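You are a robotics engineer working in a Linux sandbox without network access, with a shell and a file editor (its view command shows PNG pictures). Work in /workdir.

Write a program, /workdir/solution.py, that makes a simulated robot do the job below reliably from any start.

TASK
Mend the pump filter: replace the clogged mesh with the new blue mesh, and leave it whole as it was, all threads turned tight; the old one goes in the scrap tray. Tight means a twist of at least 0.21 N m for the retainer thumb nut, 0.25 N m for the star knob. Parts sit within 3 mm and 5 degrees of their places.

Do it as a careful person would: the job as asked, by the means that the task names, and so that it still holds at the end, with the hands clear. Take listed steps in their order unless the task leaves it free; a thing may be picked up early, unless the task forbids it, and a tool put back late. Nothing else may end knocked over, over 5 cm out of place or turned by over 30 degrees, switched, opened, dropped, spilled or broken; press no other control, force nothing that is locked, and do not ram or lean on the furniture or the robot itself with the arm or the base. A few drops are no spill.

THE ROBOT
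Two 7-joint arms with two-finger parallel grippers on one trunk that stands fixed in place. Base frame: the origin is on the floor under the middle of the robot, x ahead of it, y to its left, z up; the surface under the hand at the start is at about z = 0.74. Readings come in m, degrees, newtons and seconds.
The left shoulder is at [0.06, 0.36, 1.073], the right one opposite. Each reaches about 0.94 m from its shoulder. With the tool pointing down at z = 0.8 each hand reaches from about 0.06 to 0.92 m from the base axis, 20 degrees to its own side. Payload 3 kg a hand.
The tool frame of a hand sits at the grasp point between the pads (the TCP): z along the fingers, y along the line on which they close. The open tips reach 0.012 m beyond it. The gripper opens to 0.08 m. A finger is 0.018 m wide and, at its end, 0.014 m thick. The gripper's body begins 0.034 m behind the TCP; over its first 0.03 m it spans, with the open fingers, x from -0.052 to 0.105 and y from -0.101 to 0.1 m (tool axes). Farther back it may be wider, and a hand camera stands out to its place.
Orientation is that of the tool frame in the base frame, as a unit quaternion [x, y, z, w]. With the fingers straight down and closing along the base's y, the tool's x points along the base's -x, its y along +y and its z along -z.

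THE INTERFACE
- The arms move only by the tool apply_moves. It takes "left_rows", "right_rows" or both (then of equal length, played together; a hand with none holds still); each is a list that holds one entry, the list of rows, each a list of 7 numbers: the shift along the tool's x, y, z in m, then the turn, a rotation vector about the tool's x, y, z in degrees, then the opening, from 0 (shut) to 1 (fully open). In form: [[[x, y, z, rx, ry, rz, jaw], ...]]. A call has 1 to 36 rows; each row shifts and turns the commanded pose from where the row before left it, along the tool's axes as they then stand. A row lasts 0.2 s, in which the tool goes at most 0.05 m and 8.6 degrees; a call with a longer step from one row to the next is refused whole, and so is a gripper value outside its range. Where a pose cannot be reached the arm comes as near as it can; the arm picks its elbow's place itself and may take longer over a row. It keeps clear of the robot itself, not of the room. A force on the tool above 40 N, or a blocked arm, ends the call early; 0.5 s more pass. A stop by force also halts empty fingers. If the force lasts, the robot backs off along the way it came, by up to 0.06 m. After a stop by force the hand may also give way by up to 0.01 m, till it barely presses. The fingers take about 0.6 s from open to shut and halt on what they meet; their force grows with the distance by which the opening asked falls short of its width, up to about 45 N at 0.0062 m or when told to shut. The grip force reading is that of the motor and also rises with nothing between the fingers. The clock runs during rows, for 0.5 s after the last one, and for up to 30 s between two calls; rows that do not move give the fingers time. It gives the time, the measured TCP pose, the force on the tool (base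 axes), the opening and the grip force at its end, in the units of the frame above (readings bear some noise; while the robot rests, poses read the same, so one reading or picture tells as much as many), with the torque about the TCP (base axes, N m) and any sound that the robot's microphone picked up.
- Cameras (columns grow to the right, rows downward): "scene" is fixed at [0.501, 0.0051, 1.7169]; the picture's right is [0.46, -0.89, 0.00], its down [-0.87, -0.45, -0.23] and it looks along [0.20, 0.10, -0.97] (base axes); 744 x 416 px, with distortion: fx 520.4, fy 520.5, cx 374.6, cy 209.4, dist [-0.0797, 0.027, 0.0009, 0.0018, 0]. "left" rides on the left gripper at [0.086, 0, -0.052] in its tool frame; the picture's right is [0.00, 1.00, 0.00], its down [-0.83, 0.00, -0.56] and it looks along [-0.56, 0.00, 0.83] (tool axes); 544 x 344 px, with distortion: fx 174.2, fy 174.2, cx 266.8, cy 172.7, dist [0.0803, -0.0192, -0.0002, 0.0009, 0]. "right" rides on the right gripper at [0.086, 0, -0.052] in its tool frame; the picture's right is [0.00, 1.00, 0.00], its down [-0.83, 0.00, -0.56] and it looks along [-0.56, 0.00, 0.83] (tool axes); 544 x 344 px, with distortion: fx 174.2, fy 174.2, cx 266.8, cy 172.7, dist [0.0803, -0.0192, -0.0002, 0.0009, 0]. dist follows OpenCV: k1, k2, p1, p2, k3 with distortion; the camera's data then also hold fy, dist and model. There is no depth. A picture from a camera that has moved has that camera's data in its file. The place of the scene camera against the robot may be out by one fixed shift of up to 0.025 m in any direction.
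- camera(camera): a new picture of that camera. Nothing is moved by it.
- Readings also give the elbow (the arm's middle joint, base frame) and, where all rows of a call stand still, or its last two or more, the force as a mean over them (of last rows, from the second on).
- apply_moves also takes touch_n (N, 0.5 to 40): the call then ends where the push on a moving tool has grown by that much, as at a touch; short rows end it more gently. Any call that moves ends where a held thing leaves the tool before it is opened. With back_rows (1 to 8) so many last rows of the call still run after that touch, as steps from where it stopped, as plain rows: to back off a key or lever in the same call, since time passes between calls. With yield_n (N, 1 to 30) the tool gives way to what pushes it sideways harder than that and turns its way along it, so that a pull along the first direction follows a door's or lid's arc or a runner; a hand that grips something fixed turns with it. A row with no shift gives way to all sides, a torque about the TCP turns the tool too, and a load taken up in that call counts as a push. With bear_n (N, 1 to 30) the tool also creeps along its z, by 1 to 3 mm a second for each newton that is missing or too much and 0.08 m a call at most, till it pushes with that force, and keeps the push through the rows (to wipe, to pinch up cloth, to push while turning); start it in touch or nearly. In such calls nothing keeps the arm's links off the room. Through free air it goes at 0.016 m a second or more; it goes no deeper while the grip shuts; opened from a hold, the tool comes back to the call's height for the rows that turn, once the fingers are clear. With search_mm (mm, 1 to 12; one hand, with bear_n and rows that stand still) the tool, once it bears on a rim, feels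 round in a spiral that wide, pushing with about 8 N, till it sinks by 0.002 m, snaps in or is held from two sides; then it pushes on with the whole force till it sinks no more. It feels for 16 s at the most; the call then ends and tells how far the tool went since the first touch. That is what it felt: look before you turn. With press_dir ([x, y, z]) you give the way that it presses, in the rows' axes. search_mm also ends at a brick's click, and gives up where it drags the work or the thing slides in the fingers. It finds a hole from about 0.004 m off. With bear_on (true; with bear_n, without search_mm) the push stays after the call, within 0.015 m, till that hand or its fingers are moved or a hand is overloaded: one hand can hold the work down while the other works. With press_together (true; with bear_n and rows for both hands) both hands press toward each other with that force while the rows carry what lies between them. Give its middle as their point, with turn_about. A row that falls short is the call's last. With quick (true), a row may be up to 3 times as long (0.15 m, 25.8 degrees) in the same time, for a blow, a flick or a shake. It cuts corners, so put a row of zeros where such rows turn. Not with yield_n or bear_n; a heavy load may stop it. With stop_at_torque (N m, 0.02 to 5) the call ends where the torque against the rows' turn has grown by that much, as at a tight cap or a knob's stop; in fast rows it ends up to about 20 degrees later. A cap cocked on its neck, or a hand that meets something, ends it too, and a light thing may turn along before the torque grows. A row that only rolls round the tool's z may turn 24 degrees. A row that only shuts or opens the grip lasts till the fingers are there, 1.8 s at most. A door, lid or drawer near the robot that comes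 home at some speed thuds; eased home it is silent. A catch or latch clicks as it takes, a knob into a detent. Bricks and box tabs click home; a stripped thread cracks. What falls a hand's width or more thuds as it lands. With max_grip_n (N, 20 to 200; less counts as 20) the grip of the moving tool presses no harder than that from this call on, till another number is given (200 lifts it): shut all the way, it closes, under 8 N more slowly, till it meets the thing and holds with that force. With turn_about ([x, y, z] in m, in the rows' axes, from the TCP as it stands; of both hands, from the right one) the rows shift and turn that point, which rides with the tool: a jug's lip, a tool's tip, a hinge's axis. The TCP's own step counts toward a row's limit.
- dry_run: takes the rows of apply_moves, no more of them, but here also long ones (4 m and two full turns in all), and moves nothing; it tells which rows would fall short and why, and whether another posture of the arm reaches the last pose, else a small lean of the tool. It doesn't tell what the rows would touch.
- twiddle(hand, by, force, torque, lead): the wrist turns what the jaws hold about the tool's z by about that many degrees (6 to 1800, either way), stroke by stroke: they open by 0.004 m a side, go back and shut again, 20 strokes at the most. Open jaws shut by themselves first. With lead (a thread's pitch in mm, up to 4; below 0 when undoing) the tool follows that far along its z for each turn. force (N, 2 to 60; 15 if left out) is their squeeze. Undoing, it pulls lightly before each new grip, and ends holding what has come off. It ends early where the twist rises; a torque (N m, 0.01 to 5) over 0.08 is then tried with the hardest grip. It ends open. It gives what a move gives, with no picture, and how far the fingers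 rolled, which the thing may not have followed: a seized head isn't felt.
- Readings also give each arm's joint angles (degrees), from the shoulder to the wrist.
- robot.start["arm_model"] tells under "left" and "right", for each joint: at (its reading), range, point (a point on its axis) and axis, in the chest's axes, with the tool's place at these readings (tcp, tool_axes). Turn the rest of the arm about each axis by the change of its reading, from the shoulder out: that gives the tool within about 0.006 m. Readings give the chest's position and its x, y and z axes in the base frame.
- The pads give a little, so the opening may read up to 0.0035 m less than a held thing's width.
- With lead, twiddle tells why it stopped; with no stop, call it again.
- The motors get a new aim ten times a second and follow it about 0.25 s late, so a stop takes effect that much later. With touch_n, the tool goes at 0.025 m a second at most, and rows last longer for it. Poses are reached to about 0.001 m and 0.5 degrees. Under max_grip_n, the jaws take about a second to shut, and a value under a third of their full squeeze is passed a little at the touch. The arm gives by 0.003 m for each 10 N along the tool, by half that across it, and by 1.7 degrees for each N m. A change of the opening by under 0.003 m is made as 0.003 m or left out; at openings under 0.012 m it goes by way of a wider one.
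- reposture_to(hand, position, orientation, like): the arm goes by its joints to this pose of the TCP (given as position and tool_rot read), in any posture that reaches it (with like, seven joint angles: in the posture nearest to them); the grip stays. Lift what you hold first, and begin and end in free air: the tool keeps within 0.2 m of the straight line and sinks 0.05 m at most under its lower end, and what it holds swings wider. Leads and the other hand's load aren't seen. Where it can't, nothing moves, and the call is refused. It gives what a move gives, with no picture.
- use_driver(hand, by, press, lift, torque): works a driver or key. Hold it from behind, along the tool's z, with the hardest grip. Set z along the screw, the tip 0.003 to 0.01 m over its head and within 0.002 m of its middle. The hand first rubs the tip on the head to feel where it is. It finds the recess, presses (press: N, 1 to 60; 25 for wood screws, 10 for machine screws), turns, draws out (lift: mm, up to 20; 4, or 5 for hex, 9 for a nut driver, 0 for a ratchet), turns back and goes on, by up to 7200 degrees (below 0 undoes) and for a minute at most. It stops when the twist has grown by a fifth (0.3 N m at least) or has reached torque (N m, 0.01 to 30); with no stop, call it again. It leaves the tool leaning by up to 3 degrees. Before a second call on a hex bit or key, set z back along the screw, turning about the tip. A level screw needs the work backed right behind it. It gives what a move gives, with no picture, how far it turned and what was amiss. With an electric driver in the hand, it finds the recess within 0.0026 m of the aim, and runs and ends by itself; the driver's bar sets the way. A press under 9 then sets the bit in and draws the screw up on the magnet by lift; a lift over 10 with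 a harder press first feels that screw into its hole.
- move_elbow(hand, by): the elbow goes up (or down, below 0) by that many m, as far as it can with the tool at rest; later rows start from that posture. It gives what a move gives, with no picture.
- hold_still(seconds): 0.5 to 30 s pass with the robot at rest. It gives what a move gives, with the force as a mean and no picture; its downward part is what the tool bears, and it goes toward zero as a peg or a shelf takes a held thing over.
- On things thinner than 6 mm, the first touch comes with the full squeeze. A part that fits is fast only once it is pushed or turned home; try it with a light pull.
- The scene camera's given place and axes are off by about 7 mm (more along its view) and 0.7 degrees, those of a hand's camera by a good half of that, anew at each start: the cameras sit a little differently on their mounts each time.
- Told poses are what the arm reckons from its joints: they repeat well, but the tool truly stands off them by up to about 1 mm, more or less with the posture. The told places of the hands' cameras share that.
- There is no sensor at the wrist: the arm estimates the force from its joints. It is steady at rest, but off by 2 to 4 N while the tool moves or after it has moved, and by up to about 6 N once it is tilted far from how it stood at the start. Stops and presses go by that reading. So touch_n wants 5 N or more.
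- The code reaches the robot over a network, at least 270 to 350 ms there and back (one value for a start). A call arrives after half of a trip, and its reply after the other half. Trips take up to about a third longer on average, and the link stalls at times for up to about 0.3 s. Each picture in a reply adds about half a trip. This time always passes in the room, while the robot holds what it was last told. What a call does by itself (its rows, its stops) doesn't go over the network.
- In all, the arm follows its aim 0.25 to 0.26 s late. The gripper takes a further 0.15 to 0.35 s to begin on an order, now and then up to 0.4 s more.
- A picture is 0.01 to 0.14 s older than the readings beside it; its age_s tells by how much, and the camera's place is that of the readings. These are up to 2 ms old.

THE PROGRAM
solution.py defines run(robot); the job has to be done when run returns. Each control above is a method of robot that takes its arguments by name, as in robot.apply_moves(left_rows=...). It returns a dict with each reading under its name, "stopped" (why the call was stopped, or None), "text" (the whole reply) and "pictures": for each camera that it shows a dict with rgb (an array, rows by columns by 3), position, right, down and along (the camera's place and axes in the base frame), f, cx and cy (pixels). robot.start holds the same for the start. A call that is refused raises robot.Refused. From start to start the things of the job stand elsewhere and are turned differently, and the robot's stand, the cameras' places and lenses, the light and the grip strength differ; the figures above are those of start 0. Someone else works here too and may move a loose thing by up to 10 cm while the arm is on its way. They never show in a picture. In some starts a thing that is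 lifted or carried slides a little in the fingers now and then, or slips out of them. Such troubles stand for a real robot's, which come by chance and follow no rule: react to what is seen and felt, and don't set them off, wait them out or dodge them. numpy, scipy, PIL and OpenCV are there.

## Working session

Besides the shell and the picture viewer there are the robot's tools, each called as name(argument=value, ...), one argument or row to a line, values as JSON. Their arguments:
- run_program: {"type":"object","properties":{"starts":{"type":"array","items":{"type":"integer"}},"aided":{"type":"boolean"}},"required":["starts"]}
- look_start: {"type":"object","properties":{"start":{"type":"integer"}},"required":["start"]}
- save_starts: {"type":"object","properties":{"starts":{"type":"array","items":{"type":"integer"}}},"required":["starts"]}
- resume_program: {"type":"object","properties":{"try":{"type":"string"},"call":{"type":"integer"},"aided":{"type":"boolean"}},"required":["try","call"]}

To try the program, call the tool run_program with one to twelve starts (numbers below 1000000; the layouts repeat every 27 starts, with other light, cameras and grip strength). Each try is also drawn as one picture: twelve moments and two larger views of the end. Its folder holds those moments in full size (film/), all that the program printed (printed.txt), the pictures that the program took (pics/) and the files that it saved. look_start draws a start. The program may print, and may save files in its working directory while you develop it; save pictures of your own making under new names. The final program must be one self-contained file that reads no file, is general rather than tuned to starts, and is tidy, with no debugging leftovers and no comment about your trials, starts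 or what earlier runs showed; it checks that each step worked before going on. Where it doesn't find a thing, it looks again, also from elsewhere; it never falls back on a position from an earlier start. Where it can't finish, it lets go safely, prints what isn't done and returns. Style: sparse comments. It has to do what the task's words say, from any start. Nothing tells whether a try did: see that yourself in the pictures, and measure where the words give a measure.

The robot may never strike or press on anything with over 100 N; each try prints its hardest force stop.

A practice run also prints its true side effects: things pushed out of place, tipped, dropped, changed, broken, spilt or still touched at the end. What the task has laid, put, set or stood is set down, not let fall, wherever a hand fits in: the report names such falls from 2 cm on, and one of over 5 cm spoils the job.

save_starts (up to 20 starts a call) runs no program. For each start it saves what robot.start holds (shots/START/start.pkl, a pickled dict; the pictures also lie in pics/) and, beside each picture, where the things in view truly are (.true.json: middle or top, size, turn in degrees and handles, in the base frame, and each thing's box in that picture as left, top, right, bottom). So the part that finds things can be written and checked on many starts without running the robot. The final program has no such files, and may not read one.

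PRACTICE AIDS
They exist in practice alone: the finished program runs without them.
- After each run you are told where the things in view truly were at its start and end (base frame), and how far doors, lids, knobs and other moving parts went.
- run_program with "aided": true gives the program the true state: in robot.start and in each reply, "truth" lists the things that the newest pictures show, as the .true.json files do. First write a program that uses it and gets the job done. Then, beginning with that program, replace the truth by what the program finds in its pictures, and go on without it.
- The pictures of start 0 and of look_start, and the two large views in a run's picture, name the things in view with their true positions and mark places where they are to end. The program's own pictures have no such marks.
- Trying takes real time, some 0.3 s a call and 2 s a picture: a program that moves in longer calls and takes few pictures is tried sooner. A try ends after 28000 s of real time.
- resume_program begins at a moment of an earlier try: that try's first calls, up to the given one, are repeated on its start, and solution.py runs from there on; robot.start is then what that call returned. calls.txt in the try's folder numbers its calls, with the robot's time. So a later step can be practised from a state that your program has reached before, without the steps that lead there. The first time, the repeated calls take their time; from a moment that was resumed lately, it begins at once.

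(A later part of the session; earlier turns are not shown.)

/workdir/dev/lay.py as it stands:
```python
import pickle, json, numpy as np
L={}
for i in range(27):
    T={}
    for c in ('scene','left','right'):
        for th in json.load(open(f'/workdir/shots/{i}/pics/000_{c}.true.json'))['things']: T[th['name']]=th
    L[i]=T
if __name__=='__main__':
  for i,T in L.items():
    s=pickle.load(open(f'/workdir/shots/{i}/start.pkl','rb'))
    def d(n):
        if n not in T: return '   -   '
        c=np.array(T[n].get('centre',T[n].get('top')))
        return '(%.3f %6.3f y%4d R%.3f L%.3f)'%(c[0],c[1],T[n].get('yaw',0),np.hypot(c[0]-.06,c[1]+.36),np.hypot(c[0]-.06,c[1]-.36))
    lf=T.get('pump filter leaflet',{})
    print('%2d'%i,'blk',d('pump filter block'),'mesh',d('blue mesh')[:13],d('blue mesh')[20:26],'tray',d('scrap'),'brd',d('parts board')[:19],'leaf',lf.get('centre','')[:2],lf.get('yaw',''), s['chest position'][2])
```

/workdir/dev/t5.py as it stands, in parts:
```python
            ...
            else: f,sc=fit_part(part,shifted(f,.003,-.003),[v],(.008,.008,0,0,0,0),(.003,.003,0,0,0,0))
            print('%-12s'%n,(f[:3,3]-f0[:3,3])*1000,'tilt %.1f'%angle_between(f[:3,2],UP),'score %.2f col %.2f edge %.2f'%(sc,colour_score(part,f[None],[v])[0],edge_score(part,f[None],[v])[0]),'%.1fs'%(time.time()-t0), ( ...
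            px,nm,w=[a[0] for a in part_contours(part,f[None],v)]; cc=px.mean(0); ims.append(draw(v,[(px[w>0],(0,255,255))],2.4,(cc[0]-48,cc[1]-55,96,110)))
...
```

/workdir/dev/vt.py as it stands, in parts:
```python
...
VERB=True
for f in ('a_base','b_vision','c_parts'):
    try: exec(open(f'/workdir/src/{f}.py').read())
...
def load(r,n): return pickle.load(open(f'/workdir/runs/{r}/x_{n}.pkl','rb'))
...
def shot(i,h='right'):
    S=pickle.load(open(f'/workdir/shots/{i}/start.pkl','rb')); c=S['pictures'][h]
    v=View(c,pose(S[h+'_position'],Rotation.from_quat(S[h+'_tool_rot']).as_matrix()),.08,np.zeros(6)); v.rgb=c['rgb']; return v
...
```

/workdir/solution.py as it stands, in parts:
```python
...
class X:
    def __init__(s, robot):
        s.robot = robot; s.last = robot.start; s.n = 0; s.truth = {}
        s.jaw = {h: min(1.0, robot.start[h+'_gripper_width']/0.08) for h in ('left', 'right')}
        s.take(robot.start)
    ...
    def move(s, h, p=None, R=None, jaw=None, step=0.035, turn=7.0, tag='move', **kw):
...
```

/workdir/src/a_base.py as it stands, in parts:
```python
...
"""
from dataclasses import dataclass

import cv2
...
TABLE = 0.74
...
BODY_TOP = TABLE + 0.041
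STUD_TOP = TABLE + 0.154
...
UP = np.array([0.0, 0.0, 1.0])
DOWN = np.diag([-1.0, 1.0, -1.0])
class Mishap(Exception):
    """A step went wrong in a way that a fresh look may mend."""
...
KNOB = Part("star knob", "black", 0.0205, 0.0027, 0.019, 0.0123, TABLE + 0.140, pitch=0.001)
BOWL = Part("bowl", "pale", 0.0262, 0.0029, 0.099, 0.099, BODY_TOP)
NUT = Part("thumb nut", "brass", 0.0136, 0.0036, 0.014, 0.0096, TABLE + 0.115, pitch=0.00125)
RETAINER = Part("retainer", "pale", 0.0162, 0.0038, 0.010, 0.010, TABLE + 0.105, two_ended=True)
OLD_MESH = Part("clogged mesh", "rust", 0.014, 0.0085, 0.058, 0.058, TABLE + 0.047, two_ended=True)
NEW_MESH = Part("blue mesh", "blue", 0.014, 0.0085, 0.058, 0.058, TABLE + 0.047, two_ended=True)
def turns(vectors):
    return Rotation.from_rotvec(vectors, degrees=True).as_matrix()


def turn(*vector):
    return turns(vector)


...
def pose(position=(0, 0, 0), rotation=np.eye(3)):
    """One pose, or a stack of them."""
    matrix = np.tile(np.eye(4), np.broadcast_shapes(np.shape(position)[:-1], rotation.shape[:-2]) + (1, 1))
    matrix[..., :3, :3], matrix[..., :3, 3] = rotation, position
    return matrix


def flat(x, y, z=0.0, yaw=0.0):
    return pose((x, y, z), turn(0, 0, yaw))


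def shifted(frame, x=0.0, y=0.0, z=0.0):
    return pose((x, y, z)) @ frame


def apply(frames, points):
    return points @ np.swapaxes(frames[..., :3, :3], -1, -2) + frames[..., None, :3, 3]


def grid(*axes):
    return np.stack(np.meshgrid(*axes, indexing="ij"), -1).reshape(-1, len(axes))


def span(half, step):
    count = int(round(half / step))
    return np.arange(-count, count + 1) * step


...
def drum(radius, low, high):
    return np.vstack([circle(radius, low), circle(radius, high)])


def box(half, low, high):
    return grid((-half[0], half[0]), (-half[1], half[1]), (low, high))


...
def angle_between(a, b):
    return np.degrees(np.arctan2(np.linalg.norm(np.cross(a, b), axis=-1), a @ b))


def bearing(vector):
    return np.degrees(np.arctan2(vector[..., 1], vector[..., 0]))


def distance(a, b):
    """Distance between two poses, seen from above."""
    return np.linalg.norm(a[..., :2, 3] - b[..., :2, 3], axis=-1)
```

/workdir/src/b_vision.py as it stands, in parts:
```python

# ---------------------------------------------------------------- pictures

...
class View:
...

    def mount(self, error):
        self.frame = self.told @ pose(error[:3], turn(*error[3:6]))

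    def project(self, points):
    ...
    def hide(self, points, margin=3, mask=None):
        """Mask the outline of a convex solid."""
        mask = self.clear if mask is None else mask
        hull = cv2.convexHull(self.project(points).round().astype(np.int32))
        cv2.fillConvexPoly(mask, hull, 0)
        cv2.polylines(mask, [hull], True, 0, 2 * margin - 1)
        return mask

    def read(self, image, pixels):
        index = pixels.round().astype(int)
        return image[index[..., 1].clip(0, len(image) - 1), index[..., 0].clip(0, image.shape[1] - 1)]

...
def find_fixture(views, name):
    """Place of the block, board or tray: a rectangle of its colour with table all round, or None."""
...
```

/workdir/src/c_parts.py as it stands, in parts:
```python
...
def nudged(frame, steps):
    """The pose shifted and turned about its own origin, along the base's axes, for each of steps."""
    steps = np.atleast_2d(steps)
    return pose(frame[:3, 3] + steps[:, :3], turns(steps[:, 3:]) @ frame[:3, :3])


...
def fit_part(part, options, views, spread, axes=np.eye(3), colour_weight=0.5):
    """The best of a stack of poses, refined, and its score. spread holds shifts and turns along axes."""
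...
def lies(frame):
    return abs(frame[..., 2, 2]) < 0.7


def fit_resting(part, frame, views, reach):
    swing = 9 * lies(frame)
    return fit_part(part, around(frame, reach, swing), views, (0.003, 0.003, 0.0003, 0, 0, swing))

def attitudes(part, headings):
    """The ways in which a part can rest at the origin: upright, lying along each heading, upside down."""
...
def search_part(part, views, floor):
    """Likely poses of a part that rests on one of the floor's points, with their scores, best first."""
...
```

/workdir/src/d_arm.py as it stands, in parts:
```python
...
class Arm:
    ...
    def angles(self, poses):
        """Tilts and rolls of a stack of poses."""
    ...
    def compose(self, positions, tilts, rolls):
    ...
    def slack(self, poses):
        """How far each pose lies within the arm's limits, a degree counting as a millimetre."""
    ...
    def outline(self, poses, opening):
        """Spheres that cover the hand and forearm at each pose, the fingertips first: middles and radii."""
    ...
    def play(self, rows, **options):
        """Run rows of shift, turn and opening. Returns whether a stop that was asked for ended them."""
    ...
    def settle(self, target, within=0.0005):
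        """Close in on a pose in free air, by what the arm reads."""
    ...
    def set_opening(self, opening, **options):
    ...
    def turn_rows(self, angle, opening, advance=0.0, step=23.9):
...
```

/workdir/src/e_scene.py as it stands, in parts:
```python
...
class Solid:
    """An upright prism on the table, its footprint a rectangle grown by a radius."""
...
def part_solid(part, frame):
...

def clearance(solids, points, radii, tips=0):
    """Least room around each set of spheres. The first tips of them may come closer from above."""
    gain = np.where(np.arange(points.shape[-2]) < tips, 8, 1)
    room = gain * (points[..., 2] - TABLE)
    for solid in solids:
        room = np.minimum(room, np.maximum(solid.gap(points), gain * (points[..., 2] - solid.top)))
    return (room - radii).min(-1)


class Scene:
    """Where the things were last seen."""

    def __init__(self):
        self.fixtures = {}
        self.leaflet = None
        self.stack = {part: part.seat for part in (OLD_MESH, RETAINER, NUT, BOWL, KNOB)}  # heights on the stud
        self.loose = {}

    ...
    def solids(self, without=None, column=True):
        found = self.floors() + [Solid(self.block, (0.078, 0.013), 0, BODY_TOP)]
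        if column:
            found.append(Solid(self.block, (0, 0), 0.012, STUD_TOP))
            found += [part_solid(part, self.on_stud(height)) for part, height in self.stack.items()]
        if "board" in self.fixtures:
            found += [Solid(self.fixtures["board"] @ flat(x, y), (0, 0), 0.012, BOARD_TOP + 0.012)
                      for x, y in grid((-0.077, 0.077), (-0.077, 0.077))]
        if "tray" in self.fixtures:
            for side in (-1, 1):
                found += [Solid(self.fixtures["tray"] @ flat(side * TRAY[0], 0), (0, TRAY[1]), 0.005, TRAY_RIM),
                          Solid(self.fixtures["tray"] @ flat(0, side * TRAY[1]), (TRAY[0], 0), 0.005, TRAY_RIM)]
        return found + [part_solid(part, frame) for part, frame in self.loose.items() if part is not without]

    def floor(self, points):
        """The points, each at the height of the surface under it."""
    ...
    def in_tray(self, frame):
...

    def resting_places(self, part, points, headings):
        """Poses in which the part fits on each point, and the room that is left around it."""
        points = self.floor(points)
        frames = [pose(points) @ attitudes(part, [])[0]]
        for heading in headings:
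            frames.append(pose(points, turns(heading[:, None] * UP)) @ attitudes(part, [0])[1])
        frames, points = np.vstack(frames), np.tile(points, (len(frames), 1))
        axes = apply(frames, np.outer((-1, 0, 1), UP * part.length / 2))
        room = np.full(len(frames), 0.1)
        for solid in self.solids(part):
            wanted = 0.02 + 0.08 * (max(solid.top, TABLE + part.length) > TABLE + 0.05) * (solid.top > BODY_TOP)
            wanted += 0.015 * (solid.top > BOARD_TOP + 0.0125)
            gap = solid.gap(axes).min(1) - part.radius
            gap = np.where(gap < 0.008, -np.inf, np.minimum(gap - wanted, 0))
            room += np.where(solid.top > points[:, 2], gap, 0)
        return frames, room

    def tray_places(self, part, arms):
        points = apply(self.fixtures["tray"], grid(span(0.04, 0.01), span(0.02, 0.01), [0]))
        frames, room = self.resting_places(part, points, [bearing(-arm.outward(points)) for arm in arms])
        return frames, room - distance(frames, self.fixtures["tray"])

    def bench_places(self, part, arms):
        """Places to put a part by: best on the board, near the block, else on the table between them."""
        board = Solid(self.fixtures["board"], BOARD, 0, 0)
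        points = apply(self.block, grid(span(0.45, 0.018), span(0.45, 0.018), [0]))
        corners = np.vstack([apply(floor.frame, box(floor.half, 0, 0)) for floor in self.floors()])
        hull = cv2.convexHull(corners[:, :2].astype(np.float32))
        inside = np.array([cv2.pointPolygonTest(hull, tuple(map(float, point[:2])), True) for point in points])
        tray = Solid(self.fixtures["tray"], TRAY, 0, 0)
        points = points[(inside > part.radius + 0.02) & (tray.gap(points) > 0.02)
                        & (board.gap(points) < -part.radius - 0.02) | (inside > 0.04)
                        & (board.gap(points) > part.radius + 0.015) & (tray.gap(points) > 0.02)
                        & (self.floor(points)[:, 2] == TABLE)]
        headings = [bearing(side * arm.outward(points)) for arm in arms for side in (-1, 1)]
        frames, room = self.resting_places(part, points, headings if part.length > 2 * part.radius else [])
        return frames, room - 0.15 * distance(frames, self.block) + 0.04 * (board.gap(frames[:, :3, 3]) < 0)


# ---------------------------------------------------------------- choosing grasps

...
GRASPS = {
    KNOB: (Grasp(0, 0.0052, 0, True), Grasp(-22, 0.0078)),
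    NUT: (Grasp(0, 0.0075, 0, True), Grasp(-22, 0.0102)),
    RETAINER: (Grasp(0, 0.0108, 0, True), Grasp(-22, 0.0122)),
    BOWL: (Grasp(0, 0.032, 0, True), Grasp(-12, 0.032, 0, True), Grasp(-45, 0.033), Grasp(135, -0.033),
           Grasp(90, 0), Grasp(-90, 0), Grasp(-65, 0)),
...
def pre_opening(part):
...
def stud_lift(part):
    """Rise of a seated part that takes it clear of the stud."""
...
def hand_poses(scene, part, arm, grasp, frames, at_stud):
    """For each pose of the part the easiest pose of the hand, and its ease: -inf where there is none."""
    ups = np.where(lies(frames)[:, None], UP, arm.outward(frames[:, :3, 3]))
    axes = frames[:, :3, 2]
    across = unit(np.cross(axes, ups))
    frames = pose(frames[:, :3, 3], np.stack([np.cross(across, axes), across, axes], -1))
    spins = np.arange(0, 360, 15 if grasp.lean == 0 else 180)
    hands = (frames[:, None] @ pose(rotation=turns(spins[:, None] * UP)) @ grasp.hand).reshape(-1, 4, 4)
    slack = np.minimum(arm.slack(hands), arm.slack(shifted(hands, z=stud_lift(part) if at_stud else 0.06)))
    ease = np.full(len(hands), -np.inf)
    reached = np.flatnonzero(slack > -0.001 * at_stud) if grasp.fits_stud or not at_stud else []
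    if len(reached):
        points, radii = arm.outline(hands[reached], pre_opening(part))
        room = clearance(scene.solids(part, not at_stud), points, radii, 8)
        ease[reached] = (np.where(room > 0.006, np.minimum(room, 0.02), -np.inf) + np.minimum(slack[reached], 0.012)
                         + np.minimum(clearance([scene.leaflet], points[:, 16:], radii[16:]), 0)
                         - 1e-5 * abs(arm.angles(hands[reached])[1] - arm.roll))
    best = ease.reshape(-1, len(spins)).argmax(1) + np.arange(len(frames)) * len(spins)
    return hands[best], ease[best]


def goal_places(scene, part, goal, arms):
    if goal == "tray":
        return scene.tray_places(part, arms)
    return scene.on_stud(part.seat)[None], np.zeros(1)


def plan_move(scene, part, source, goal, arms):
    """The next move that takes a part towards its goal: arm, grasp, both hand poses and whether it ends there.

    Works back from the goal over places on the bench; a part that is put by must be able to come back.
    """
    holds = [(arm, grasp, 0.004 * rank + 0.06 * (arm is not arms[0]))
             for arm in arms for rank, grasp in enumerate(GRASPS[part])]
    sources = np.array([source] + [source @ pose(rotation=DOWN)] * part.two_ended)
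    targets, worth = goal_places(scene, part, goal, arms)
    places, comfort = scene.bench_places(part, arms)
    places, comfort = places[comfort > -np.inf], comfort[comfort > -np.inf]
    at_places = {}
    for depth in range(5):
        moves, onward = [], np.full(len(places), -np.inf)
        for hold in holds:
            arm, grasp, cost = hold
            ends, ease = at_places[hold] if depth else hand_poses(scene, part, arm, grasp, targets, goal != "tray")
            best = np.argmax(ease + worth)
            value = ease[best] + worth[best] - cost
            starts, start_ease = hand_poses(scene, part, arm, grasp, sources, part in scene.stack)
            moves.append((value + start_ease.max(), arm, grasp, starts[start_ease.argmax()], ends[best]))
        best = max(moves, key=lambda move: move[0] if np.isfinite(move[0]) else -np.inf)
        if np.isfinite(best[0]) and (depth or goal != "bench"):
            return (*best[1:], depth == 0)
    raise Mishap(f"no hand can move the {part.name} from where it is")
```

```bash
cd /workdir; python3 - <<'E'
s=open('src/e_scene.py').read()
a=s.index('def clearance('); b=s.index('class Scene:')
s=s[:a]+'''def clearance(solids, points, radii, tips=0):
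    """Room around each set of spheres, up to 0.025. The first tips of them may come closer from above."""
    gain = np.where(np.arange(len(radii)) < tips, 8, 1)
    room = np.minimum((gain * (points[..., 2] - TABLE) - radii).min(1), 0.025)
    lowest = points[..., 2].min(0) - radii
    for solid in solids:
        low = lowest < solid.top + 0.025
        gaps = np.maximum(solid.gap(points[:, low]), gain[low] * (points[:, low, 2] - solid.top)) - radii[low]
        room = np.minimum(room, gaps.min(1, initial=1))
    return room


'''+s[b:]
a=s.index('    def resting_places('); b=s.index('# ---------------------------------------------------------------- choosing')
s=s[:a]+'''    def resting_places(self, part, points, headings):
        """Poses in which a part fits on the points, upright or lying along headings, and how roomy they are."""
        points = self.floor(points)
        upright, lying = attitudes(part, [0])[:2]
        frames = np.vstack([pose(points) @ upright] + [pose(points, turns(h[:, None] * UP)) @ lying for h in headings])
        floors = np.tile(points[:, 2], len(headings) + 1)
        axes = apply(frames, np.outer((-1, 0, 1), UP * part.length / 2))
        room = np.zeros(len(frames))
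        for solid in self.solids(part):
            gap = solid.gap(axes).min(1) - part.radius
            wanted = 0.09 if solid.top > BODY_TOP else 0.025
            room += np.where(solid.top > floors, np.where(gap > 0.008, np.minimum(gap - wanted, 0), -np.inf), 0)
        for other, frame in self.loose.items():
            if other is not part:
                room += np.minimum(distance(frames, frame) - 0.04 - part.length, 0)
        return frames[room > -np.inf], room[room > -np.inf]

    def tray_places(self, part, arms):
        points = apply(self.fixtures["tray"], grid(span(0.04, 0.01), span(0.02, 0.01), [0]))
        frames, room = self.resting_places(part, points, [bearing(-arm.outward(points)) for arm in arms])
        return frames, room - distance(frames, self.fixtures["tray"]) - 0.03 * lies(frames)

    def bench_places(self, part, arms):
        """Places to put a part by: best on the board and near the block, else on the table between fixtures."""
        floors = self.floors()
        corners = np.vstack([apply(floor.frame, box(floor.half, 0, 0)) for floor in floors])
        hull = cv2.convexHull(corners[:, :2].astype(np.float32))
        points = apply(self.fixtures["board"], grid(span(0.7, 0.018), span(0.7, 0.018), [0]))
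        between = np.array([cv2.pointPolygonTest(hull, (float(x), float(y)), True) > 0.035 for x, y, _ in points])
        gaps = np.array([floor.gap(points) for floor in floors])
        usable = (gaps[0] < -part.radius - 0.018) | (between & (gaps.min(0) > part.radius + 0.015))
        points = points[usable & (self.leaflet.gap(points) > 0.03)]
        headings = [bearing(side * arm.outward(points)) for arm in arms for side in (-1, 1)]
        frames, room = self.resting_places(part, points, headings if part.length > 2 * part.radius else [])
        return frames, room - 0.15 * distance(frames, self.block) + 0.04 * (floors[0].gap(frames[:, :3, 3]) < 0)


'''+s[b:]
a=s.index('def goal_places(')
s=s[:a]+'''def plan_move(scene, part, source, goal, arms):
    """The next move that takes a part towards its goal, or None: arm, grasp, both hand poses, where it ends.

    Works back from the goal over places on the bench. A part that is put by must be able to come back.
    """
    holds = [(arm, grasp) for arm in arms for grasp in GRASPS[part]]
    costs = 0.003 * np.arange(len(holds))
    sources = np.array([source] + [source @ pose(rotation=DOWN)] * part.two_ended)
    targets, worth = scene.tray_places(part, arms) if goal == "tray" else (scene.on_stud(part.seat)[None], 0)
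    starts = [hand_poses(scene, part, *hold, sources, part in scene.stack) for hold in holds]
    ends = [hand_poses(scene, part, *hold, targets, goal != "tray") for hold in holds]
    for depth in range(5):
        values = np.array([ease + worth for _, ease in ends]) - costs[:, None]
        totals = values.max(1) + [ease.max() for _, ease in starts]
        if totals.max() > -np.inf and (depth or goal != "bench"):
            k = totals.argmax()
            start, end = starts[k][0][starts[k][1].argmax()], ends[k][0][values[k].argmax()]
            return (*holds[k], start, end, "bench" if depth else goal)
        if not depth:
            places, comfort = scene.bench_places(part, arms)
            ends = [hand_poses(scene, part, *hold, places, False) for hold in holds]
        worth = comfort + np.max([ease + value for (_, ease), value in zip(ends, values.max(1))], 0)
    return None
'''
s=s.replace('''        ease[reached] = (np.where(room > 0.006, np.minimum(room, 0.02), -np.inf) + np.minimum(slack[reached], 0.012)''','''        ease[reached] = (np.where(room > 0.006, room, -np.inf) + np.minimum(slack[reached], 0.015)''')
open('src/e_scene.py','w').write(s)
E
cat > src/f_job.py <<'E'


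# ---------------------------------------------------------------- the job

STEPS = ((KNOB, "bench"), (BOWL, "bench"), (NUT, "bench"), (RETAINER, "bench"), (OLD_MESH, "tray"),
         (NEW_MESH, "stud"), (RETAINER, "stud"), (NUT, "stud"), (BOWL, "stud"), (KNOB, "stud"))
GRIP_FORCE = {KNOB: 35, BOWL: 45, NUT: 35, RETAINER: 30, OLD_MESH: 25, NEW_MESH: 25}
TIGHTENING = {KNOB: 0.4, NUT: 0.36}
STROKE = ROLL_HIGH - ROLL_LOW
SEEN = 0.42  # least score of a part or block that is taken as found


class Job:
    def __init__(self, robot):
        self.robot = robot
        self.arms = [Arm(robot, "right"), Arm(robot, "left")]
        self.scene = Scene()
        self.views = []  # the latest pictures
        self.tight = set()

    # ------------------------------------------------------------ moving

    def travel(self, arm, target, within=0.002):
        """Go to a pose, passing over everything on the way."""
        for other in self.arms:
            if other is not arm and target is not arm.rest and distance(other.aim, other.rest) > 0.01:
                self.travel(other, other.rest)
        ends = np.array([arm.aim, target])
        tilts, rolls = arm.angles(ends)
        first, last = np.c_[ends[:, :3, 3], tilts, rolls]
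        step = 0.025 if arm.load else 0.04
        count = int(max(distance(*ends) / step, np.linalg.norm(tilts[1] - tilts[0]) / 6)) + 1
        extra = np.sign(last[6] - first[6]) * max(abs(last[6] - first[6]) - 6 * count - 10, 0)
        rolled = first + extra * np.eye(7)[6]
        route = np.vstack([np.linspace(first, rolled, int(abs(extra) / 23) + 2 if extra else 1),
                           np.linspace(rolled, last, count + 1)[1:]])
        path = arm.compose(route[:, :3], route[:, 3:6], route[:, 6])

        points, radii = arm.outline(path, arm.opening)
        margin = 0.01
        if arm.load:
            part = arm.load
            hull = apply(path @ arm.load_pose, drum(part.radius, -part.length / 2, part.length / 2))
            points, radii = np.hstack([points, hull]), np.r_[radii, np.zeros(hull.shape[1])]
            margin = 0.018 if part.length > 0.03 else 0.007
        under = np.full(points.shape[:2], TABLE)
        for solid in self.scene.solids():
            under = np.maximum(under, np.where(solid.gap(points) < radii + 0.025, solid.top, 0))
        needed = route[:, 2] + np.maximum((under + margin + radii - points[..., 2]).max(1), 0)
        needed = np.maximum(needed, np.maximum(np.r_[needed[1:], 0], np.r_[0, needed[:-1]]))
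        needed[:len(route) - count] = needed[:len(route) - count].max()
        path[:, 2, 3] = np.minimum(np.maximum.accumulate(needed), np.maximum.accumulate(needed[::-1])[::-1])
        poses = [path[0]] * 2 * int(path[0, 2, 3] > first[2] + 0.001) + list(path[1:])
        poses += [path[-1], target] * int(path[-1, 2, 3] > last[2] + 0.001)
        arm.play(arm.rows(poses, step * 1.2))
        arm.settle(target, within)

    def lower(self, arm, target, force=6.5):
        """Go down until something is touched, a little past target at most. Returns the height left."""
        for _ in range(2):
            near = shifted(target, z=min(0.005, arm.aim[2, 3] - target[2, 3]))
            rows = arm.rows([near], 0.005)
            arm.aim, aim = near, arm.aim
            rows += arm.rows([shifted(target, z=-0.005)], 0.002)
            arm.aim = aim
            arm.play(rows, touch_n=force)
            height = arm.pose[2, 3] - target[2, 3]
            if height < 0.002:
                break
        return height

    # ------------------------------------------------------------ looking

    def viewpoint(self, arm, point, away, unlike):
        """The best pose from which to look at a point, with a roll unlike the given ones, or None."""
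        extra, lean, roll = grid((0, 0.03, 0.07), (0, 12, 25, 38), range(ROLL_LOW, ROLL_HIGH + 1, 15)).T
        outward = arm.outward(point)
        tilts = lean[:, None] * np.cross(outward, UP)
        hands = arm.compose(point + (away + extra)[:, None] * (turns(tilts) @ UP), tilts, roll)
        solids = self.scene.solids()
        room = clearance(solids, *arm.outline(hands, arm.opening))
        eyes = apply(hands, np.array([[0.086, 0, -0.052]]))
        sight = point + np.linspace(0.1, 0.7, 9)[:, None] * (eyes - point)
        hidden = clearance([solid for solid in solids if solid.gap(point) > 0], sight, np.zeros(9))
        cost = extra + 0.002 * lean + 0.0001 * abs(roll - arm.roll) + 5 * np.maximum(0.018 - hidden, 0)
        cost += 2 * np.maximum(-clearance([self.scene.leaflet], *arm.outline(hands, arm.opening)), 0)
        for other in unlike:
            cost += 0.003 * np.maximum(85 - abs((roll - other + 180) % 360 - 180), 0)
        cost[(room < 0.012) | (arm.slack(hands) < 0.003)] = np.inf
        return hands[cost.argmin()] if cost.min() < np.inf else None

    def snap(self, arm):
        view = arm.view()
        self.views = self.views[-2:] + [view]
        return view

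    def look(self, point, away=0.07, arm=None, unlike=()):
        """A picture of a point, and the arm that took it."""
        for arm in [arm] if arm else self.arms:
            hand = self.viewpoint(arm, point, away, unlike)
            if hand is not None:
                self.travel(arm, hand)
                return self.snap(arm), arm
        raise Mishap("no hand can get a view of the place")

    def look_round(self, point, away, count, arm=None):
        views, rolls = [], []
        for _ in range(count):
            view, arm = self.look(point, away, arm, rolls)
            views.append(view)
            rolls.append(arm.roll)
        return views, arm

    def overviews(self):
        """Pictures from high up, of place after place along the bench."""
        middle = self.scene.block[:2, 3] if "block" in self.scene.fixtures else (0.74, -0.08)
        for dx, dy in ((0, -0.12), (0, 0.08), (-0.02, -0.32), (-0.02, 0.28), (-0.15, -0.15), (-0.15, 0.1)):
            point = np.r_[middle + np.array([dx, dy]), TABLE]
            yield self.look_round(point, 0.23, 2, self.arms[int(point[1] > 0.12)])[0]

    def find(self, name, views):
        """Find the block, board or tray in the views, or else by looking about."""
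        place = find_fixture(views, name)
        tour = self.overviews()
        while place is None:
            views = next(tour, None)
            if views is None:
                raise Mishap(f"the {name} was not found")
            place = find_fixture(views, name)
        self.scene.fixtures[name] = place

    def check_fixture(self, name, arm=None):
        self.find(name, self.look_round(self.scene.fixtures[name][:3, 3] + TABLE * UP, 0.2, 1, arm)[0])

    def column_radius(self):
        return max([0.021] + [part.radius for part in self.scene.stack])

    def measure_block(self, arm=None):
        """Measure the block's pose from several sides; an arm's first time also finds its camera's error."""
        scene, arm = self.scene, arm or self.arms[0]
        for _ in range(3):
            views, _ = self.look_round(scene.on_stud(STUD_TOP - 0.04)[:3, 3], 0.09, 2 if arm.calibrated else 4, arm)
            block, score = self.fit_block(arm, views, scene.block)
            if score < 0.6:
                self.find("block", views)
                block, score = self.fit_block(arm, views, scene.block)
            moved = distance(block, scene.block)
            LOG("block", block[:2, 3], "%.1f score %.2f moved %.1f" % (bearing(block[:3, 0]), score, moved * 1000))  #DBG
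            if score >= 0.6:
                scene.fixtures["block"] = block
                if distance(views[-1].hand, block) < 0.07:
                    arm.mount, arm.calibrated = views[-1].error, True
                    return views
        raise Mishap("the block could not be measured")

    def fit_block(self, arm, views, guess):
        if arm.calibrated:
            return fit_block(views, guess, self.column_radius())[:2]
        block, score, mount = fit_block(views, guess, self.column_radius(), mount=np.zeros(6))
        if KNOB in self.scene.stack:
            mark = KNOB.bore, self.scene.stack[KNOB] + KNOB.length / 2
            block, score, mount = fit_block(views, block, self.column_radius(), mount=mount, mark=mark)
        LOG("mount", arm.side, mount[:3] * 1000, mount[3:])  #DBG
        return block, score

    def search_floor(self, part, views, centre, reach):
        points = self.scene.floor(grid(span(reach, 0.005), span(reach, 0.005)) + centre)
        for other, frame in self.scene.loose.items():
            if other is not part:
                points = points[part_solid(other, frame).gap(points) > 0]
        return search_part(part, views, points[distance(pose(points), self.scene.block) > 0.025])

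    def examine(self, part, guess, count, trusted):
        """The pose of a loose part from close by, or None if it isn't near the guess."""
        self.scene.loose[part] = guess
        views, rolls, arm, frame = [], [], None, guess
        for _ in range(count):
            view, arm = self.look(frame[:3, 3], 0.06 + part.length / 2, arm, rolls)
            views.append(view)
            rolls.append(arm.roll)
            frame, score = fit_resting(part, frame, views, 0.006)
            if score < 0.6 or not trusted:
                frame, score = max([(frame, score)] + self.search_floor(part, views, frame[:2, 3], 0.03),
                                   key=lambda item: item[1])
            LOG("examine", part.name, frame[:3, 3], frame[:3, 2], "score %.2f" % score)  #DBG
            if score < SEEN:
                del self.scene.loose[part]
                return None
            self.scene.loose[part] = frame
        return frame

    def search(self, part):
        """Look for a loose part, first in the latest pictures and then all over the bench."""
        tried = []
        for views in chain([self.views], self.overviews()):
            found = self.search_floor(part, views, self.scene.block[:2, 3] - (0.02, 0.1), 0.6)
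            LOG("search", part.name, [(f[:3, 3].round(3).tolist(), round(f[2, 2]), round(s, 2)) for f, s in found[:4]])  #DBG
            for guess, score in found[:4]:
                if score > 0.3 and all(distance(guess, other) > 0.03 for other in tried):
                    tried.append(guess)
                    with suppress(Mishap):
                        if self.examine(part, guess, 2, False) is not None:
                            return self.scene.loose[part]
                    self.scene.loose.pop(part, None)
        raise Mishap(f"the {part.name} was not found")

    def height_on_stud(self, part, views):
        heights = np.arange(part.seat - 0.003, STUD_TOP + part.length / 2, 0.001)
        options = np.array([self.scene.on_stud(height) for height in heights])
        frame, score = fit_part(part, options, views, (0.0005, 0.0005, 0.002, 0, 0, 0), colour_weight=0.25)
        LOG("on stud", part.name, "%.1f mm over seat" % ((frame[2, 3] - part.seat) * 1000),  #DBG
            (frame[:2, 3] - self.scene.block[:2, 3]) * 1000, "score %.2f" % score)  #DBG
        return frame[2, 3] if score > SEEN else None

    def locate(self, part, count):
        """Where a part is now: on the stud, near its last place, or anywhere on the bench."""
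        scene = self.scene
        if part in scene.stack:
            height = self.height_on_stud(part, self.measure_block())
            if height is not None:
                scene.stack[part] = height
                return scene.on_stud(height)
            del scene.stack[part]
        frame = self.examine(part, scene.loose[part], count, True) if part in scene.loose else None
        return self.search(part) if frame is None else frame

    def survey(self):
        self.views = [arm.view(self.robot.start["pictures"][arm.side]) for arm in self.arms]
        first_views = list(self.views)
        self.scene.leaflet = Solid(flat(1.2, 0), (0, 0), 0, TABLE)
        for name in ("block", "board", "tray"):
            self.find(name, first_views)
        self.scene.leaflet = Solid(flat(*self.scene.block[:2, 3] + (0.29, 0)), (0.15, 0.2), 0, TABLE + 0.25)
        self.measure_block()
        self.views = []
        self.check_fixture("board", self.arms[0])
        self.search(NEW_MESH)

    # ------------------------------------------------------------ handling

    def grip(self, arm, part):
        arm.set_opening(0, max_grip_n=GRIP_FORCE[part])
        width = arm.read("gripper_width")
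        if not 2 * part.radius - 0.007 < width < 2 * part.radius + 0.003:
            raise Mishap(f"the fingers missed the {part.name}")

    def reach(self, arm, part, hand, lift):
        """Bring the open fingers down round a part."""
        arm.opening = pre_opening(part)
        self.travel(arm, shifted(hand, z=lift), 0.0005)
        arm.move(hand, 0.005, touch_n=8)
        if arm.pose[2, 3] > hand[2, 3] + 0.003:
            arm.move(hand, 0.003, touch_n=8)
        if arm.pose[2, 3] > hand[2, 3] + 0.003:
            raise Mishap(f"the fingers met something on the way to the {part.name}")

    def stroke(self, arm, part, angle, **options):
        """Turn a threaded part by an angle, following its thread. Returns whether the torque stopped it."""
        rows = arm.turn_rows(angle, 0, part.pitch * angle / 360)
        return arm.play(rows, **options)

    def wind_back(self, arm, part, height, roll):
        """Let go of a threaded part and take it again at another roll."""
        opening = 2 * part.radius + 0.014
        arm.play([[0] * 6 + [opening]] + arm.turn_rows(arm.sign * (roll - arm.roll), opening))
        position = self.scene.on_stud(height)[None, :3, 3]
        arm.settle(arm.compose(position, np.zeros((1, 3)), np.array([roll]))[0], 0.0007)
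        self.grip(arm, part)

    def comes_free(self, arm):
        """Try a held part with a light pull; one that is fast is left where it was."""
        start = arm.aim
        fast = arm.move(shifted(start, z=0.006), 0.002, touch_n=7)
        if fast:
            arm.move(start)
        return not fast

    def unscrew(self, arm, part, hand):
        height, start = hand[2, 3], ROLL_HIGH if arm.sign > 0 else ROLL_LOW
        for stroke in range(14):
            self.stroke(arm, part, -STROKE)
            height += part.pitch * STROKE / 360
            if stroke >= 4 and self.comes_free(arm):
                LOG("unscrewed after", stroke + 1)  #DBG
                return
            self.wind_back(arm, part, height, start)
        raise Mishap(f"the {part.name} does not come off")

    def screw_down(self, arm, part, grasp):
        """Run a held part down its thread from where it stands, and tighten it."""
        start = ROLL_LOW if arm.sign > 0 else ROLL_HIGH
        seat = part.seat + grasp.height
        height = arm.pose[2, 3]
        for stroke in range(10):
            if height < seat + 1.3 * part.pitch and stroke > 0:
                break
            stopped = self.stroke(arm, part, STROKE, stop_at_torque=0.3)
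            height -= part.pitch * STROKE / 360
            LOG("stroke", stroke, "height over seat %.1f" % ((arm.pose[2, 3] - seat) * 1000), stopped)  #DBG
            if stroke == 1 and self.comes_free(arm):
                raise Mishap(f"the thread of the {part.name} has not caught")
            arm.load, self.scene.stack[part] = (None, height - grasp.height) if stroke else (part, part.seat)
            if stopped and stroke:
                break
            arm.load = None
            self.wind_back(arm, part, height, start)
        arm.load = None
        for _ in range(3):
            arm.call("twiddle", hand=arm.side, by=900, force=25, torque=TIGHTENING[part], lead=part.pitch * 1000)
            arm.aim, arm.opening = arm.pose, min(arm.read("gripper_width"), FULL_OPENING)
            LOG("twiddle", arm.reading["stopped"], "height over seat %.1f" % ((arm.pose[2, 3] - seat) * 1000))  #DBG
            if "torque asked" in (arm.reading["stopped"] or ""):
                self.tight.add(part)
                return
        raise Mishap(f"the {part.name} does not come tight")

    def in_hand(self, arm, view):
        """The held part's pose in the tool's frame, as a picture shows it."""
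        guess = view.hand @ arm.load_pose
        steps = grid([0], [0], np.arange(-0.02, 0.002, 0.001), [0], [0], [0])
        frame, score = fit_part(arm.load, nudged(guess, steps), [view], (0.001, 0.0003, 0.001, 0.3, 3, 0.3),
                                view.hand[:3, :3], 0)
        LOG("in hand", arm.load.name, (frame[:3, 3] - guess[:3, 3]) * 1000,  #DBG
            "tilt %.1f score %.2f" % (angle_between(frame[:3, 2], guess[:3, 2]), score))  #DBG
        return np.linalg.inv(view.hand) @ frame

    def pick(self, arm, part, grasp, hand):
        scene = self.scene
        on_stud = part in scene.stack
        if on_stud and part.pitch:
            roll = ROLL_HIGH if arm.sign > 0 else ROLL_LOW
            hand = arm.compose(hand[None, :3, 3], np.zeros((1, 3)), np.array([roll]))[0]
        top = STUD_TOP if on_stud else part_solid(part, scene.loose[part]).top
        self.reach(arm, part, hand, max(top + 0.024 - hand[2, 3], 0.02))
        self.grip(arm, part)
        if on_stud and part.pitch:
            self.tight.discard(part)
            self.unscrew(arm, part, hand)
        scene.stack.pop(part, None)
        scene.loose.pop(part, None)
        arm.load, arm.load_pose = part, np.linalg.inv(grasp.hand)
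        self.in_hand(arm, arm.view())
        if on_stud:
            clear = shifted(arm.aim, z=hand[2, 3] + stud_lift(part) - arm.aim[2, 3])
            if arm.move(shifted(arm.aim, z=0.01), 0.003, touch_n=25):
                raise Mishap(f"the {part.name} sticks on the stud")
            arm.move(clear, 0.012)

    def let_go(self, arm, part):
        arm.load = None
        arm.set_opening(pre_opening(part))

    def put_down(self, arm, part, hand):
        self.travel(arm, shifted(hand, z=0.03))
        self.in_hand(arm, arm.view())
        height = self.lower(arm, hand)
        LOG("put down", part.name, "height %.1f" % (height * 1000))  #DBG
        self.scene.loose[part] = hand @ arm.load_pose
        self.let_go(arm, part)

    def put_on_stud(self, arm, part, grasp, hand):
        scene = self.scene
        if part.pitch:
            roll = ROLL_LOW if arm.sign > 0 else ROLL_HIGH
            hand = arm.compose(hand[None, :3, 3], np.zeros((1, 3)), np.array([roll]))[0]
        self.travel(arm, shifted(hand, z=stud_lift(part)), 0.0005)
        view = arm.view()
        self.in_hand(arm, view)
        view.hide(apply(view.hand @ arm.load_pose, drum(part.radius, -part.length / 2, part.length / 2)))
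        block, score = self.fit_block(arm, [view], scene.block)
        LOG("hover block", (block[:2, 3] - scene.block[:2, 3]) * 1000, "score %.2f" % score)  #DBG
        if score < 0.5 or distance(block, scene.block) > 0.002:
            raise Mishap("the block is not where it was")
        arm.move(shifted(hand, z=STUD_TOP + 0.005 - part.foot), 0.005, touch_n=7)
        arm.settle(shifted(hand, z=STUD_TOP + 0.005 - part.foot), 0.0004)
        height = self.lower(arm, hand)
        LOG("put on stud", part.name, "height %.1f" % (height * 1000))  #DBG
        if height > (0.009 if part.pitch else 0.003):
            arm.play([[0] * 7] * 3, bear_n=8, search_mm=4, press_dir=(-UP @ arm.aim[:3, :3]).tolist())
            height = self.lower(arm, shifted(arm.aim, z=hand[2, 3] - arm.aim[2, 3]))
            LOG("after search", part.name, "height %.1f" % (height * 1000))  #DBG
        if part.pitch:
            self.screw_down(arm, part, grasp)
        scene.stack[part] = part.seat
        self.let_go(arm, part)

    def recover(self):
        """Set down whatever is held and get the hands clear."""
        for arm in self.arms:
            if arm.load:
                part = arm.load
                grasp = next(g for g in GRASPS[part] if np.allclose(g.hand @ arm.load_pose, np.eye(4)))
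                places, comfort = self.scene.bench_places(part, [arm])
                hands, ease = hand_poses(self.scene, part, arm, grasp, places, False)
                self.put_down(arm, part, hands[np.argmax(ease + comfort)])
            elif arm.opening < FULL_OPENING:
                arm.set_opening(min(arm.read("gripper_width") + 0.02, FULL_OPENING))

    def arrived(self, part, frame, goal):
        if part in self.scene.stack:
            return goal == "stud" and abs(frame[2, 3] - part.seat) < 0.0025 and (part in self.tight or not part.pitch)
        return goal == "bench" or goal == "tray" and self.scene.in_tray(frame)

    def bring(self, part, goal):
        """Move a part to the bench, the tray or its seat on the stud, and see that it is there."""
        mishaps = 0
        for _ in range(16):
            try:
                frame = self.locate(part, 2 if goal == "stud" else 1)
                LOG("@ bring", part.name, goal, frame[:3, 3])  #DBG
                if self.arrived(part, frame, goal):
                    return
                if goal == "tray":
                    self.check_fixture("tray")
                    self.locate(part, 2)
                stage = "bench" if part in self.scene.stack and goal == "stud" else goal
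                plan = (plan_move(self.scene, part, frame, stage, self.arms[:1])
                        or plan_move(self.scene, part, frame, stage, self.arms))
                if plan is None:
                    raise Mishap(f"no hand can move the {part.name} from where it is")
                arm, grasp, start, end, place = plan
                LOG("@ plan", arm.side, grasp, start[:3, 3], end[:3, 3], place)  #DBG
                self.pick(arm, part, grasp, start)
                if place == "stud":
                    self.put_on_stud(arm, part, grasp, end)
                else:
                    self.put_down(arm, part, end)
            except Mishap as mishap:
                print(f"{part.name}: {mishap}")
                LOG("@ MISHAP", part.name, mishap)  #DBG
                mishaps += 1
                if mishaps > 5:
                    break
                self.recover()
        raise Mishap(f"the {part.name} could not be brought to the {goal}")

    def withdraw(self):
        with suppress(Mishap, self.robot.Refused):
            self.recover()
        for arm in self.arms:
            with suppress(Mishap, self.robot.Refused):
                self.travel(arm, arm.rest)


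def run(robot):
    robot = Spy(robot)  #DBG
    job = Job(robot)
    steps = list(STEPS)
    try:
        job.survey()
        while steps:
            job.bring(*steps[0])
            steps.pop(0)
        print("The filter is mended.")
    except (Mishap, robot.Refused) as trouble:
        print(f"Stopped: {trouble}. Not done:", ", ".join(f"{part.name} to the {goal}" for part, goal in steps))
    job.withdraw()
E
python3 - <<'E'
s=open('/workdir/src/a_base.py').read()
s=s.replace('from dataclasses import dataclass\n','from contextlib import suppress\nfrom dataclasses import dataclass\nfrom itertools import chain\n')
open('/workdir/src/a_base.py','w').write(s)
s=open('/workdir/src/b_vision.py').read()
s=s.replace('''    def mount(self, error):
        self.frame =''','''    def mount(self, error):
        self.error = error
        self.frame =''')
open('/workdir/src/b_vision.py','w').write(s)
s=open('/workdir/src/e_scene.py').read()
s=s.replace('''        found = self.floors() + [Solid(self.block, (0.078, 0.013), 0, BODY_TOP)]
''','''        if "block" not in self.fixtures:
            return [Solid(flat(0.75, 0), (0.25, 0.6), 0, STUD_TOP)]
        found = self.floors() + [Solid(self.block, (0.078, 0.013), 0, BODY_TOP)]
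''')
open('/workdir/src/e_scene.py','w').write(s)
E
cat > dev/spy.py <<'E'


import pickle, time
np.set_printoptions(precision=4, suppress=True, linewidth=200)
T0 = time.time()
def LOG(*a):
    with open('log.txt', 'a') as f: print(*a, file=f)
class Spy:
    """Development only: logs each call and keeps each picture with the readings beside it."""
    def __init__(s, robot):
        s.robot, s.start, s.Refused, s.last, s.n, s.seen = robot, robot.start, robot.Refused, robot.start, 0, {}
        s.truth(robot.start)
    def truth(s, r):
        t = r.get('truth')
        for th in (t['things'] if isinstance(t, dict) else t or []):
            if 'centre' not in th: continue
            k = (tuple(th['centre']), th.get('tilt'), th.get('yaw') if 'block' in th['name'] or th['name'] in ('star knob', 'retainer thumb nut') else 0)
            if s.seen.get(th['name']) != k: LOG('   truth', th['name'], th['centre'], 'yaw', th.get('yaw'), 'tilt', th.get('tilt'))
            s.seen[th['name']] = k
    def camera(s, camera):
        r = s.robot.camera(camera=camera); s.n += 1
        d = dict(r['pictures'][camera]); d['truth'] = r.get('truth'); d['side'] = camera
        for h in ('left', 'right'):
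            d[h+'_p'] = np.array(s.last[h+'_position']); d[h+'_R'] = Rotation.from_quat(s.last[h+'_tool_rot']).as_matrix(); d[h+'_w'] = s.last[h+'_gripper_width']
        pickle.dump(d, open('x_%03d.pkl' % s.n, 'wb'))
        LOG('#%d picture' % s.n, camera); s.truth(r)
        return r
    def __getattr__(s, name):
        def call(**k):
            try: r = getattr(s.robot, name)(**k)
            except s.Refused as e:
                LOG('REFUSED', name, e); raise
            s.n += 1
            if 'left_position' not in r:
                LOG('#%d' % s.n, name, r.get('text')); return r
            s.last = r
            h = k.get('hand') or ('left' if 'left_rows' in k else 'right')
            rows = k.get(h + '_rows', [[]])[0]
            R = Rotation.from_quat(r[h+'_tool_rot']).as_matrix()
            LOG('#%d [%.0f] t %.1f' % (s.n, time.time() - T0, r['clock']), name if name != 'apply_moves' else '%d rows' % len(rows), h[0], ' '.join('%s=%s' % (a, b) for a, b in k.items() if not a.endswith(('rows', 'hand', 'dir'))),
                'p', r[h+'_position'], 'tilt %.1f' % angle_between(R[:, 2], -UP), 'F', r[h+'_wrist_force'], 'Tz', r[h+'_wrist_torque'][2], 'w', r[h+'_gripper_width'], 'g', r[h+'_finger_force'], 'q', [round(q) for q in r[h+'_joint angles'][4:]], 'STOP ' + r['stopped'][:60] if r['stopped'] else '')
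            for l in r['text'].split('\n'):
                if not l.startswith(('left_', 'right_', 'chest', 'clock')) and not any(w in l for w in ('allow a turn', 'stops so far', 'as much as was asked')) and l.strip(): LOG('   >>', l[:300])
            return r
        return call
E
cat > dev/build.py <<'E'
import sys, glob
# build.py [final] [extra.py]
final = 'final' in sys.argv
s = ''.join(open(f).read() for f in sorted(glob.glob('/workdir/src/*.py')))
if final:
    s = ''.join(l for l in s.splitlines(True) if not l.rstrip().endswith('#DBG'))
else:
    s += open('/workdir/dev/spy.py').read()
    for f in sys.argv[1:]: s += open('/workdir/dev/' + f).read()
compile(s, 'solution.py', 'exec')
open('/workdir/solution.py', 'w').write(s)
print(len(s.splitlines()), 'lines')
E
python3 dev/build.py; sed -i "s/for f in ('a_base','b_vision','c_parts'):/for f in ('a_base','b_vision','c_parts','d_arm','e_scene','f_job'):/" dev/vt.py
cat > dev/t7.py <<'E'
# planner on the 27 layouts
from vt import *
import vt
from lay import L
class Rb: pass
vt.VERB=False
for i in map(int,sys.argv[1:]) if sys.argv[1:] else range(27):
    rb=Rb(); rb.start=pickle.load(open(f'/workdir/shots/{i}/start.pkl','rb')); job=Job(rb); sc=job.scene
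    vs=[shot(i),shot(i,'left')]
    for n in ('block','board','tray'): sc.fixtures[n]=find_fixture(vs,n)
    b=L[i]['pump filter block']; sc.fixtures['block']=flat(*b['centre'][:2],0,b['yaw'])
    sc.leaflet=Solid(flat(*sc.block[:2,3]+(.29,0)),(.15,.2),0,TABLE+.25)
    m=L[i]['blue mesh']; sc.loose[NEW_MESH]=flat(*m['centre']) if m['tilt']<45 else pose(m['centre'],turn(0,0,80)@turn(0,90,0))
    s='%2d'%i; t0=time.time()
    for part,goal in STEPS:
        for k in range(5):
            f=sc.on_stud(part.seat) if part in sc.stack else sc.loose[part]
            p=plan_move(sc,part,f,goal,job.arms[:1]) or plan_move(sc,part,f,goal,job.arms)
            if p is None: s+=' NONE(%s)'%part.name; break
            arm,g,st,en,place=p; sc.stack.pop(part,None); sc.loose.pop(part,None); fr=en@np.linalg.inv(g.hand)
            if place=='stud': sc.stack[part]=part.seat
            else: sc.loose[part]=fr
            s+=' %s%s%d'%(part.name.split()[-1][:2],'L' if arm.side=='left' else '',g.lean)
            if place=='bench': s+='(%.2f%s)'%(distance(fr,sc.block),'' if sc.floor(fr[None,:3,3])[0,2]>TABLE else 'T')
            if place==goal: break
    print(s,'%.1fs'%(time.time()-t0))
E
cd dev; python3 t7.py
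```

```text
1362 lines
 0 kn0(0.27) bo0(0.32) nu0(0.31) re0(0.12T) me42 me42 re0 nu0 bo0 kn0 2.0s
 1 kn0(0.37) bo-12(0.39) nu0(0.12T) re0(0.13T) me42 me0(0.15T) me42 re0 nu0 bo-12 kn0 2.6s
 2 kn0(0.26) bo-12(0.31) nu0(0.29) re0(0.32) me42 me42 re0 nu0 bo-12 kn0 1.3s
 3 kn0(0.26) bo0(0.14T) nu0(0.27) re0(0.30) me42 me0(0.18) me42 re0 nu0 bo0 kn0 1.4s
 4 kn0(0.31) bo0(0.14T) nu0(0.34) re0(0.35) me42 me42 re0 nu0 bo0 kn0 1.3s
 5 kn0(0.22) bo0(0.33) nu0(0.38) re0(0.12T) me42 me0(0.15T) me42 re0 nu0 bo0 kn0 2.5s
 6 kn0(0.18) bo0(0.32) nu0(0.20) re0(0.13T) me42 me-25(0.20T) me42 re0 nu0 bo0 kn0 1.9s
 7 kn0(0.31) bo-12(0.14T) nu0(0.35) re0(0.38) me42 me0(0.25) me42 re0 nu0 bo-12 kn0 2.4s
 8 kn0(0.35) bo-12(0.15T) nu0(0.37) re0(0.41) meL42 me0(0.26) me42 re0 nu0 bo-12 kn0 1.2s
 9 kn0(0.30) bo0(0.36) nu0(0.34) re0(0.12T) me42 me0(0.14T) me42 re0 nu0 bo0 kn0 2.0s
10 kn0(0.18) bo-12(0.32) nu0(0.24) re0(0.10T) meL42 me0(0.23) me42 re0 nu0 bo-12 kn0 1.3s
11 kn0(0.21) bo0(0.35) nu0(0.13T) re0(0.12T) me42 me42 re0 nu0 bo0 kn0 0.8s
12 kn0(0.34) bo0(0.15T) nu0(0.36) re0(0.42) me42 me0(0.27) me42 re0 nu0 bo0 kn0 1.6s
13 kn0(0.19) bo0(0.35) nu0(0.18) re0(0.29) meL42 me-25(0.17T) me42 re0 nu0 bo0 kn0 1.5s
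14 kn0(0.14T) bo0(0.14T) nu0(0.37) re0(0.43) me42 me0(0.27) me42 re0 nu0 bo0 kn0 1.9s
15 kn0(0.24) bo0(0.33) nu0(0.17) re0(0.12T) me42 me0(0.14T) me42 re0 nu0 bo0 kn0 2.6s
16 kn0(0.14T) bo-12(0.15T) nu0(0.33) re0(0.42) meL42 me42 re0 nu0 bo-12 kn0 1.1s
17 kn0(0.26) bo0(0.30) nu0(0.31) re0(0.38) me42 me0(0.17T) me42 re0 nu0 bo0 kn0 1.8s
18 kn0(0.29) bo0(0.14T) nu0(0.30) re0(0.33) me42 me42 re0 nu0 bo0 kn0 1.6s
19 kn0(0.21) bo0(0.35) nu0(0.19) re0(0.14T) meL42 me-25(0.15T) me42 re0 nu0 bo0 kn0 2.0s
20 kn0(0.36) bo0(0.14T) nu0(0.37) re0(0.38) me42 me0(0.28) me42 re0 nu0 bo0 kn0 2.0s
21 kn0(0.20) bo0(0.32) nu0(0.27) re0(0.36) me42 me0(0.14T) me42 re0 nu0 bo0 kn0 1.6s
22 kn0(0.25) bo0(0.15T) nu0(0.32) re0(0.13T) me42 me0(0.35) me42 re0 nu0 bo0 kn0 2.1s
23 kn0(0.28) bo0(0.15T) nu0(0.31) re0(0.33) me42 me0(0.16) me42 re0 nu0 bo0 kn0 1.8s
24 kn0(0.22) bo0(0.36) nu0(0.12T) re0(0.12T) me42 me0(0.29) me42 re0 nu0 bo0 kn0 1.4s
25 kn0(0.27) bo0(0.15T) nu0(0.30) re0(0.32) me42 me42 re0 nu0 bo0 kn0 1.6s
26 kn0(0.22) bo0(0.32) nu0(0.30) re0(0.32) me42 me90(0.15T) meL-45(0.13T) me42 re0 nu0 bo0 kn0 2.9s
```

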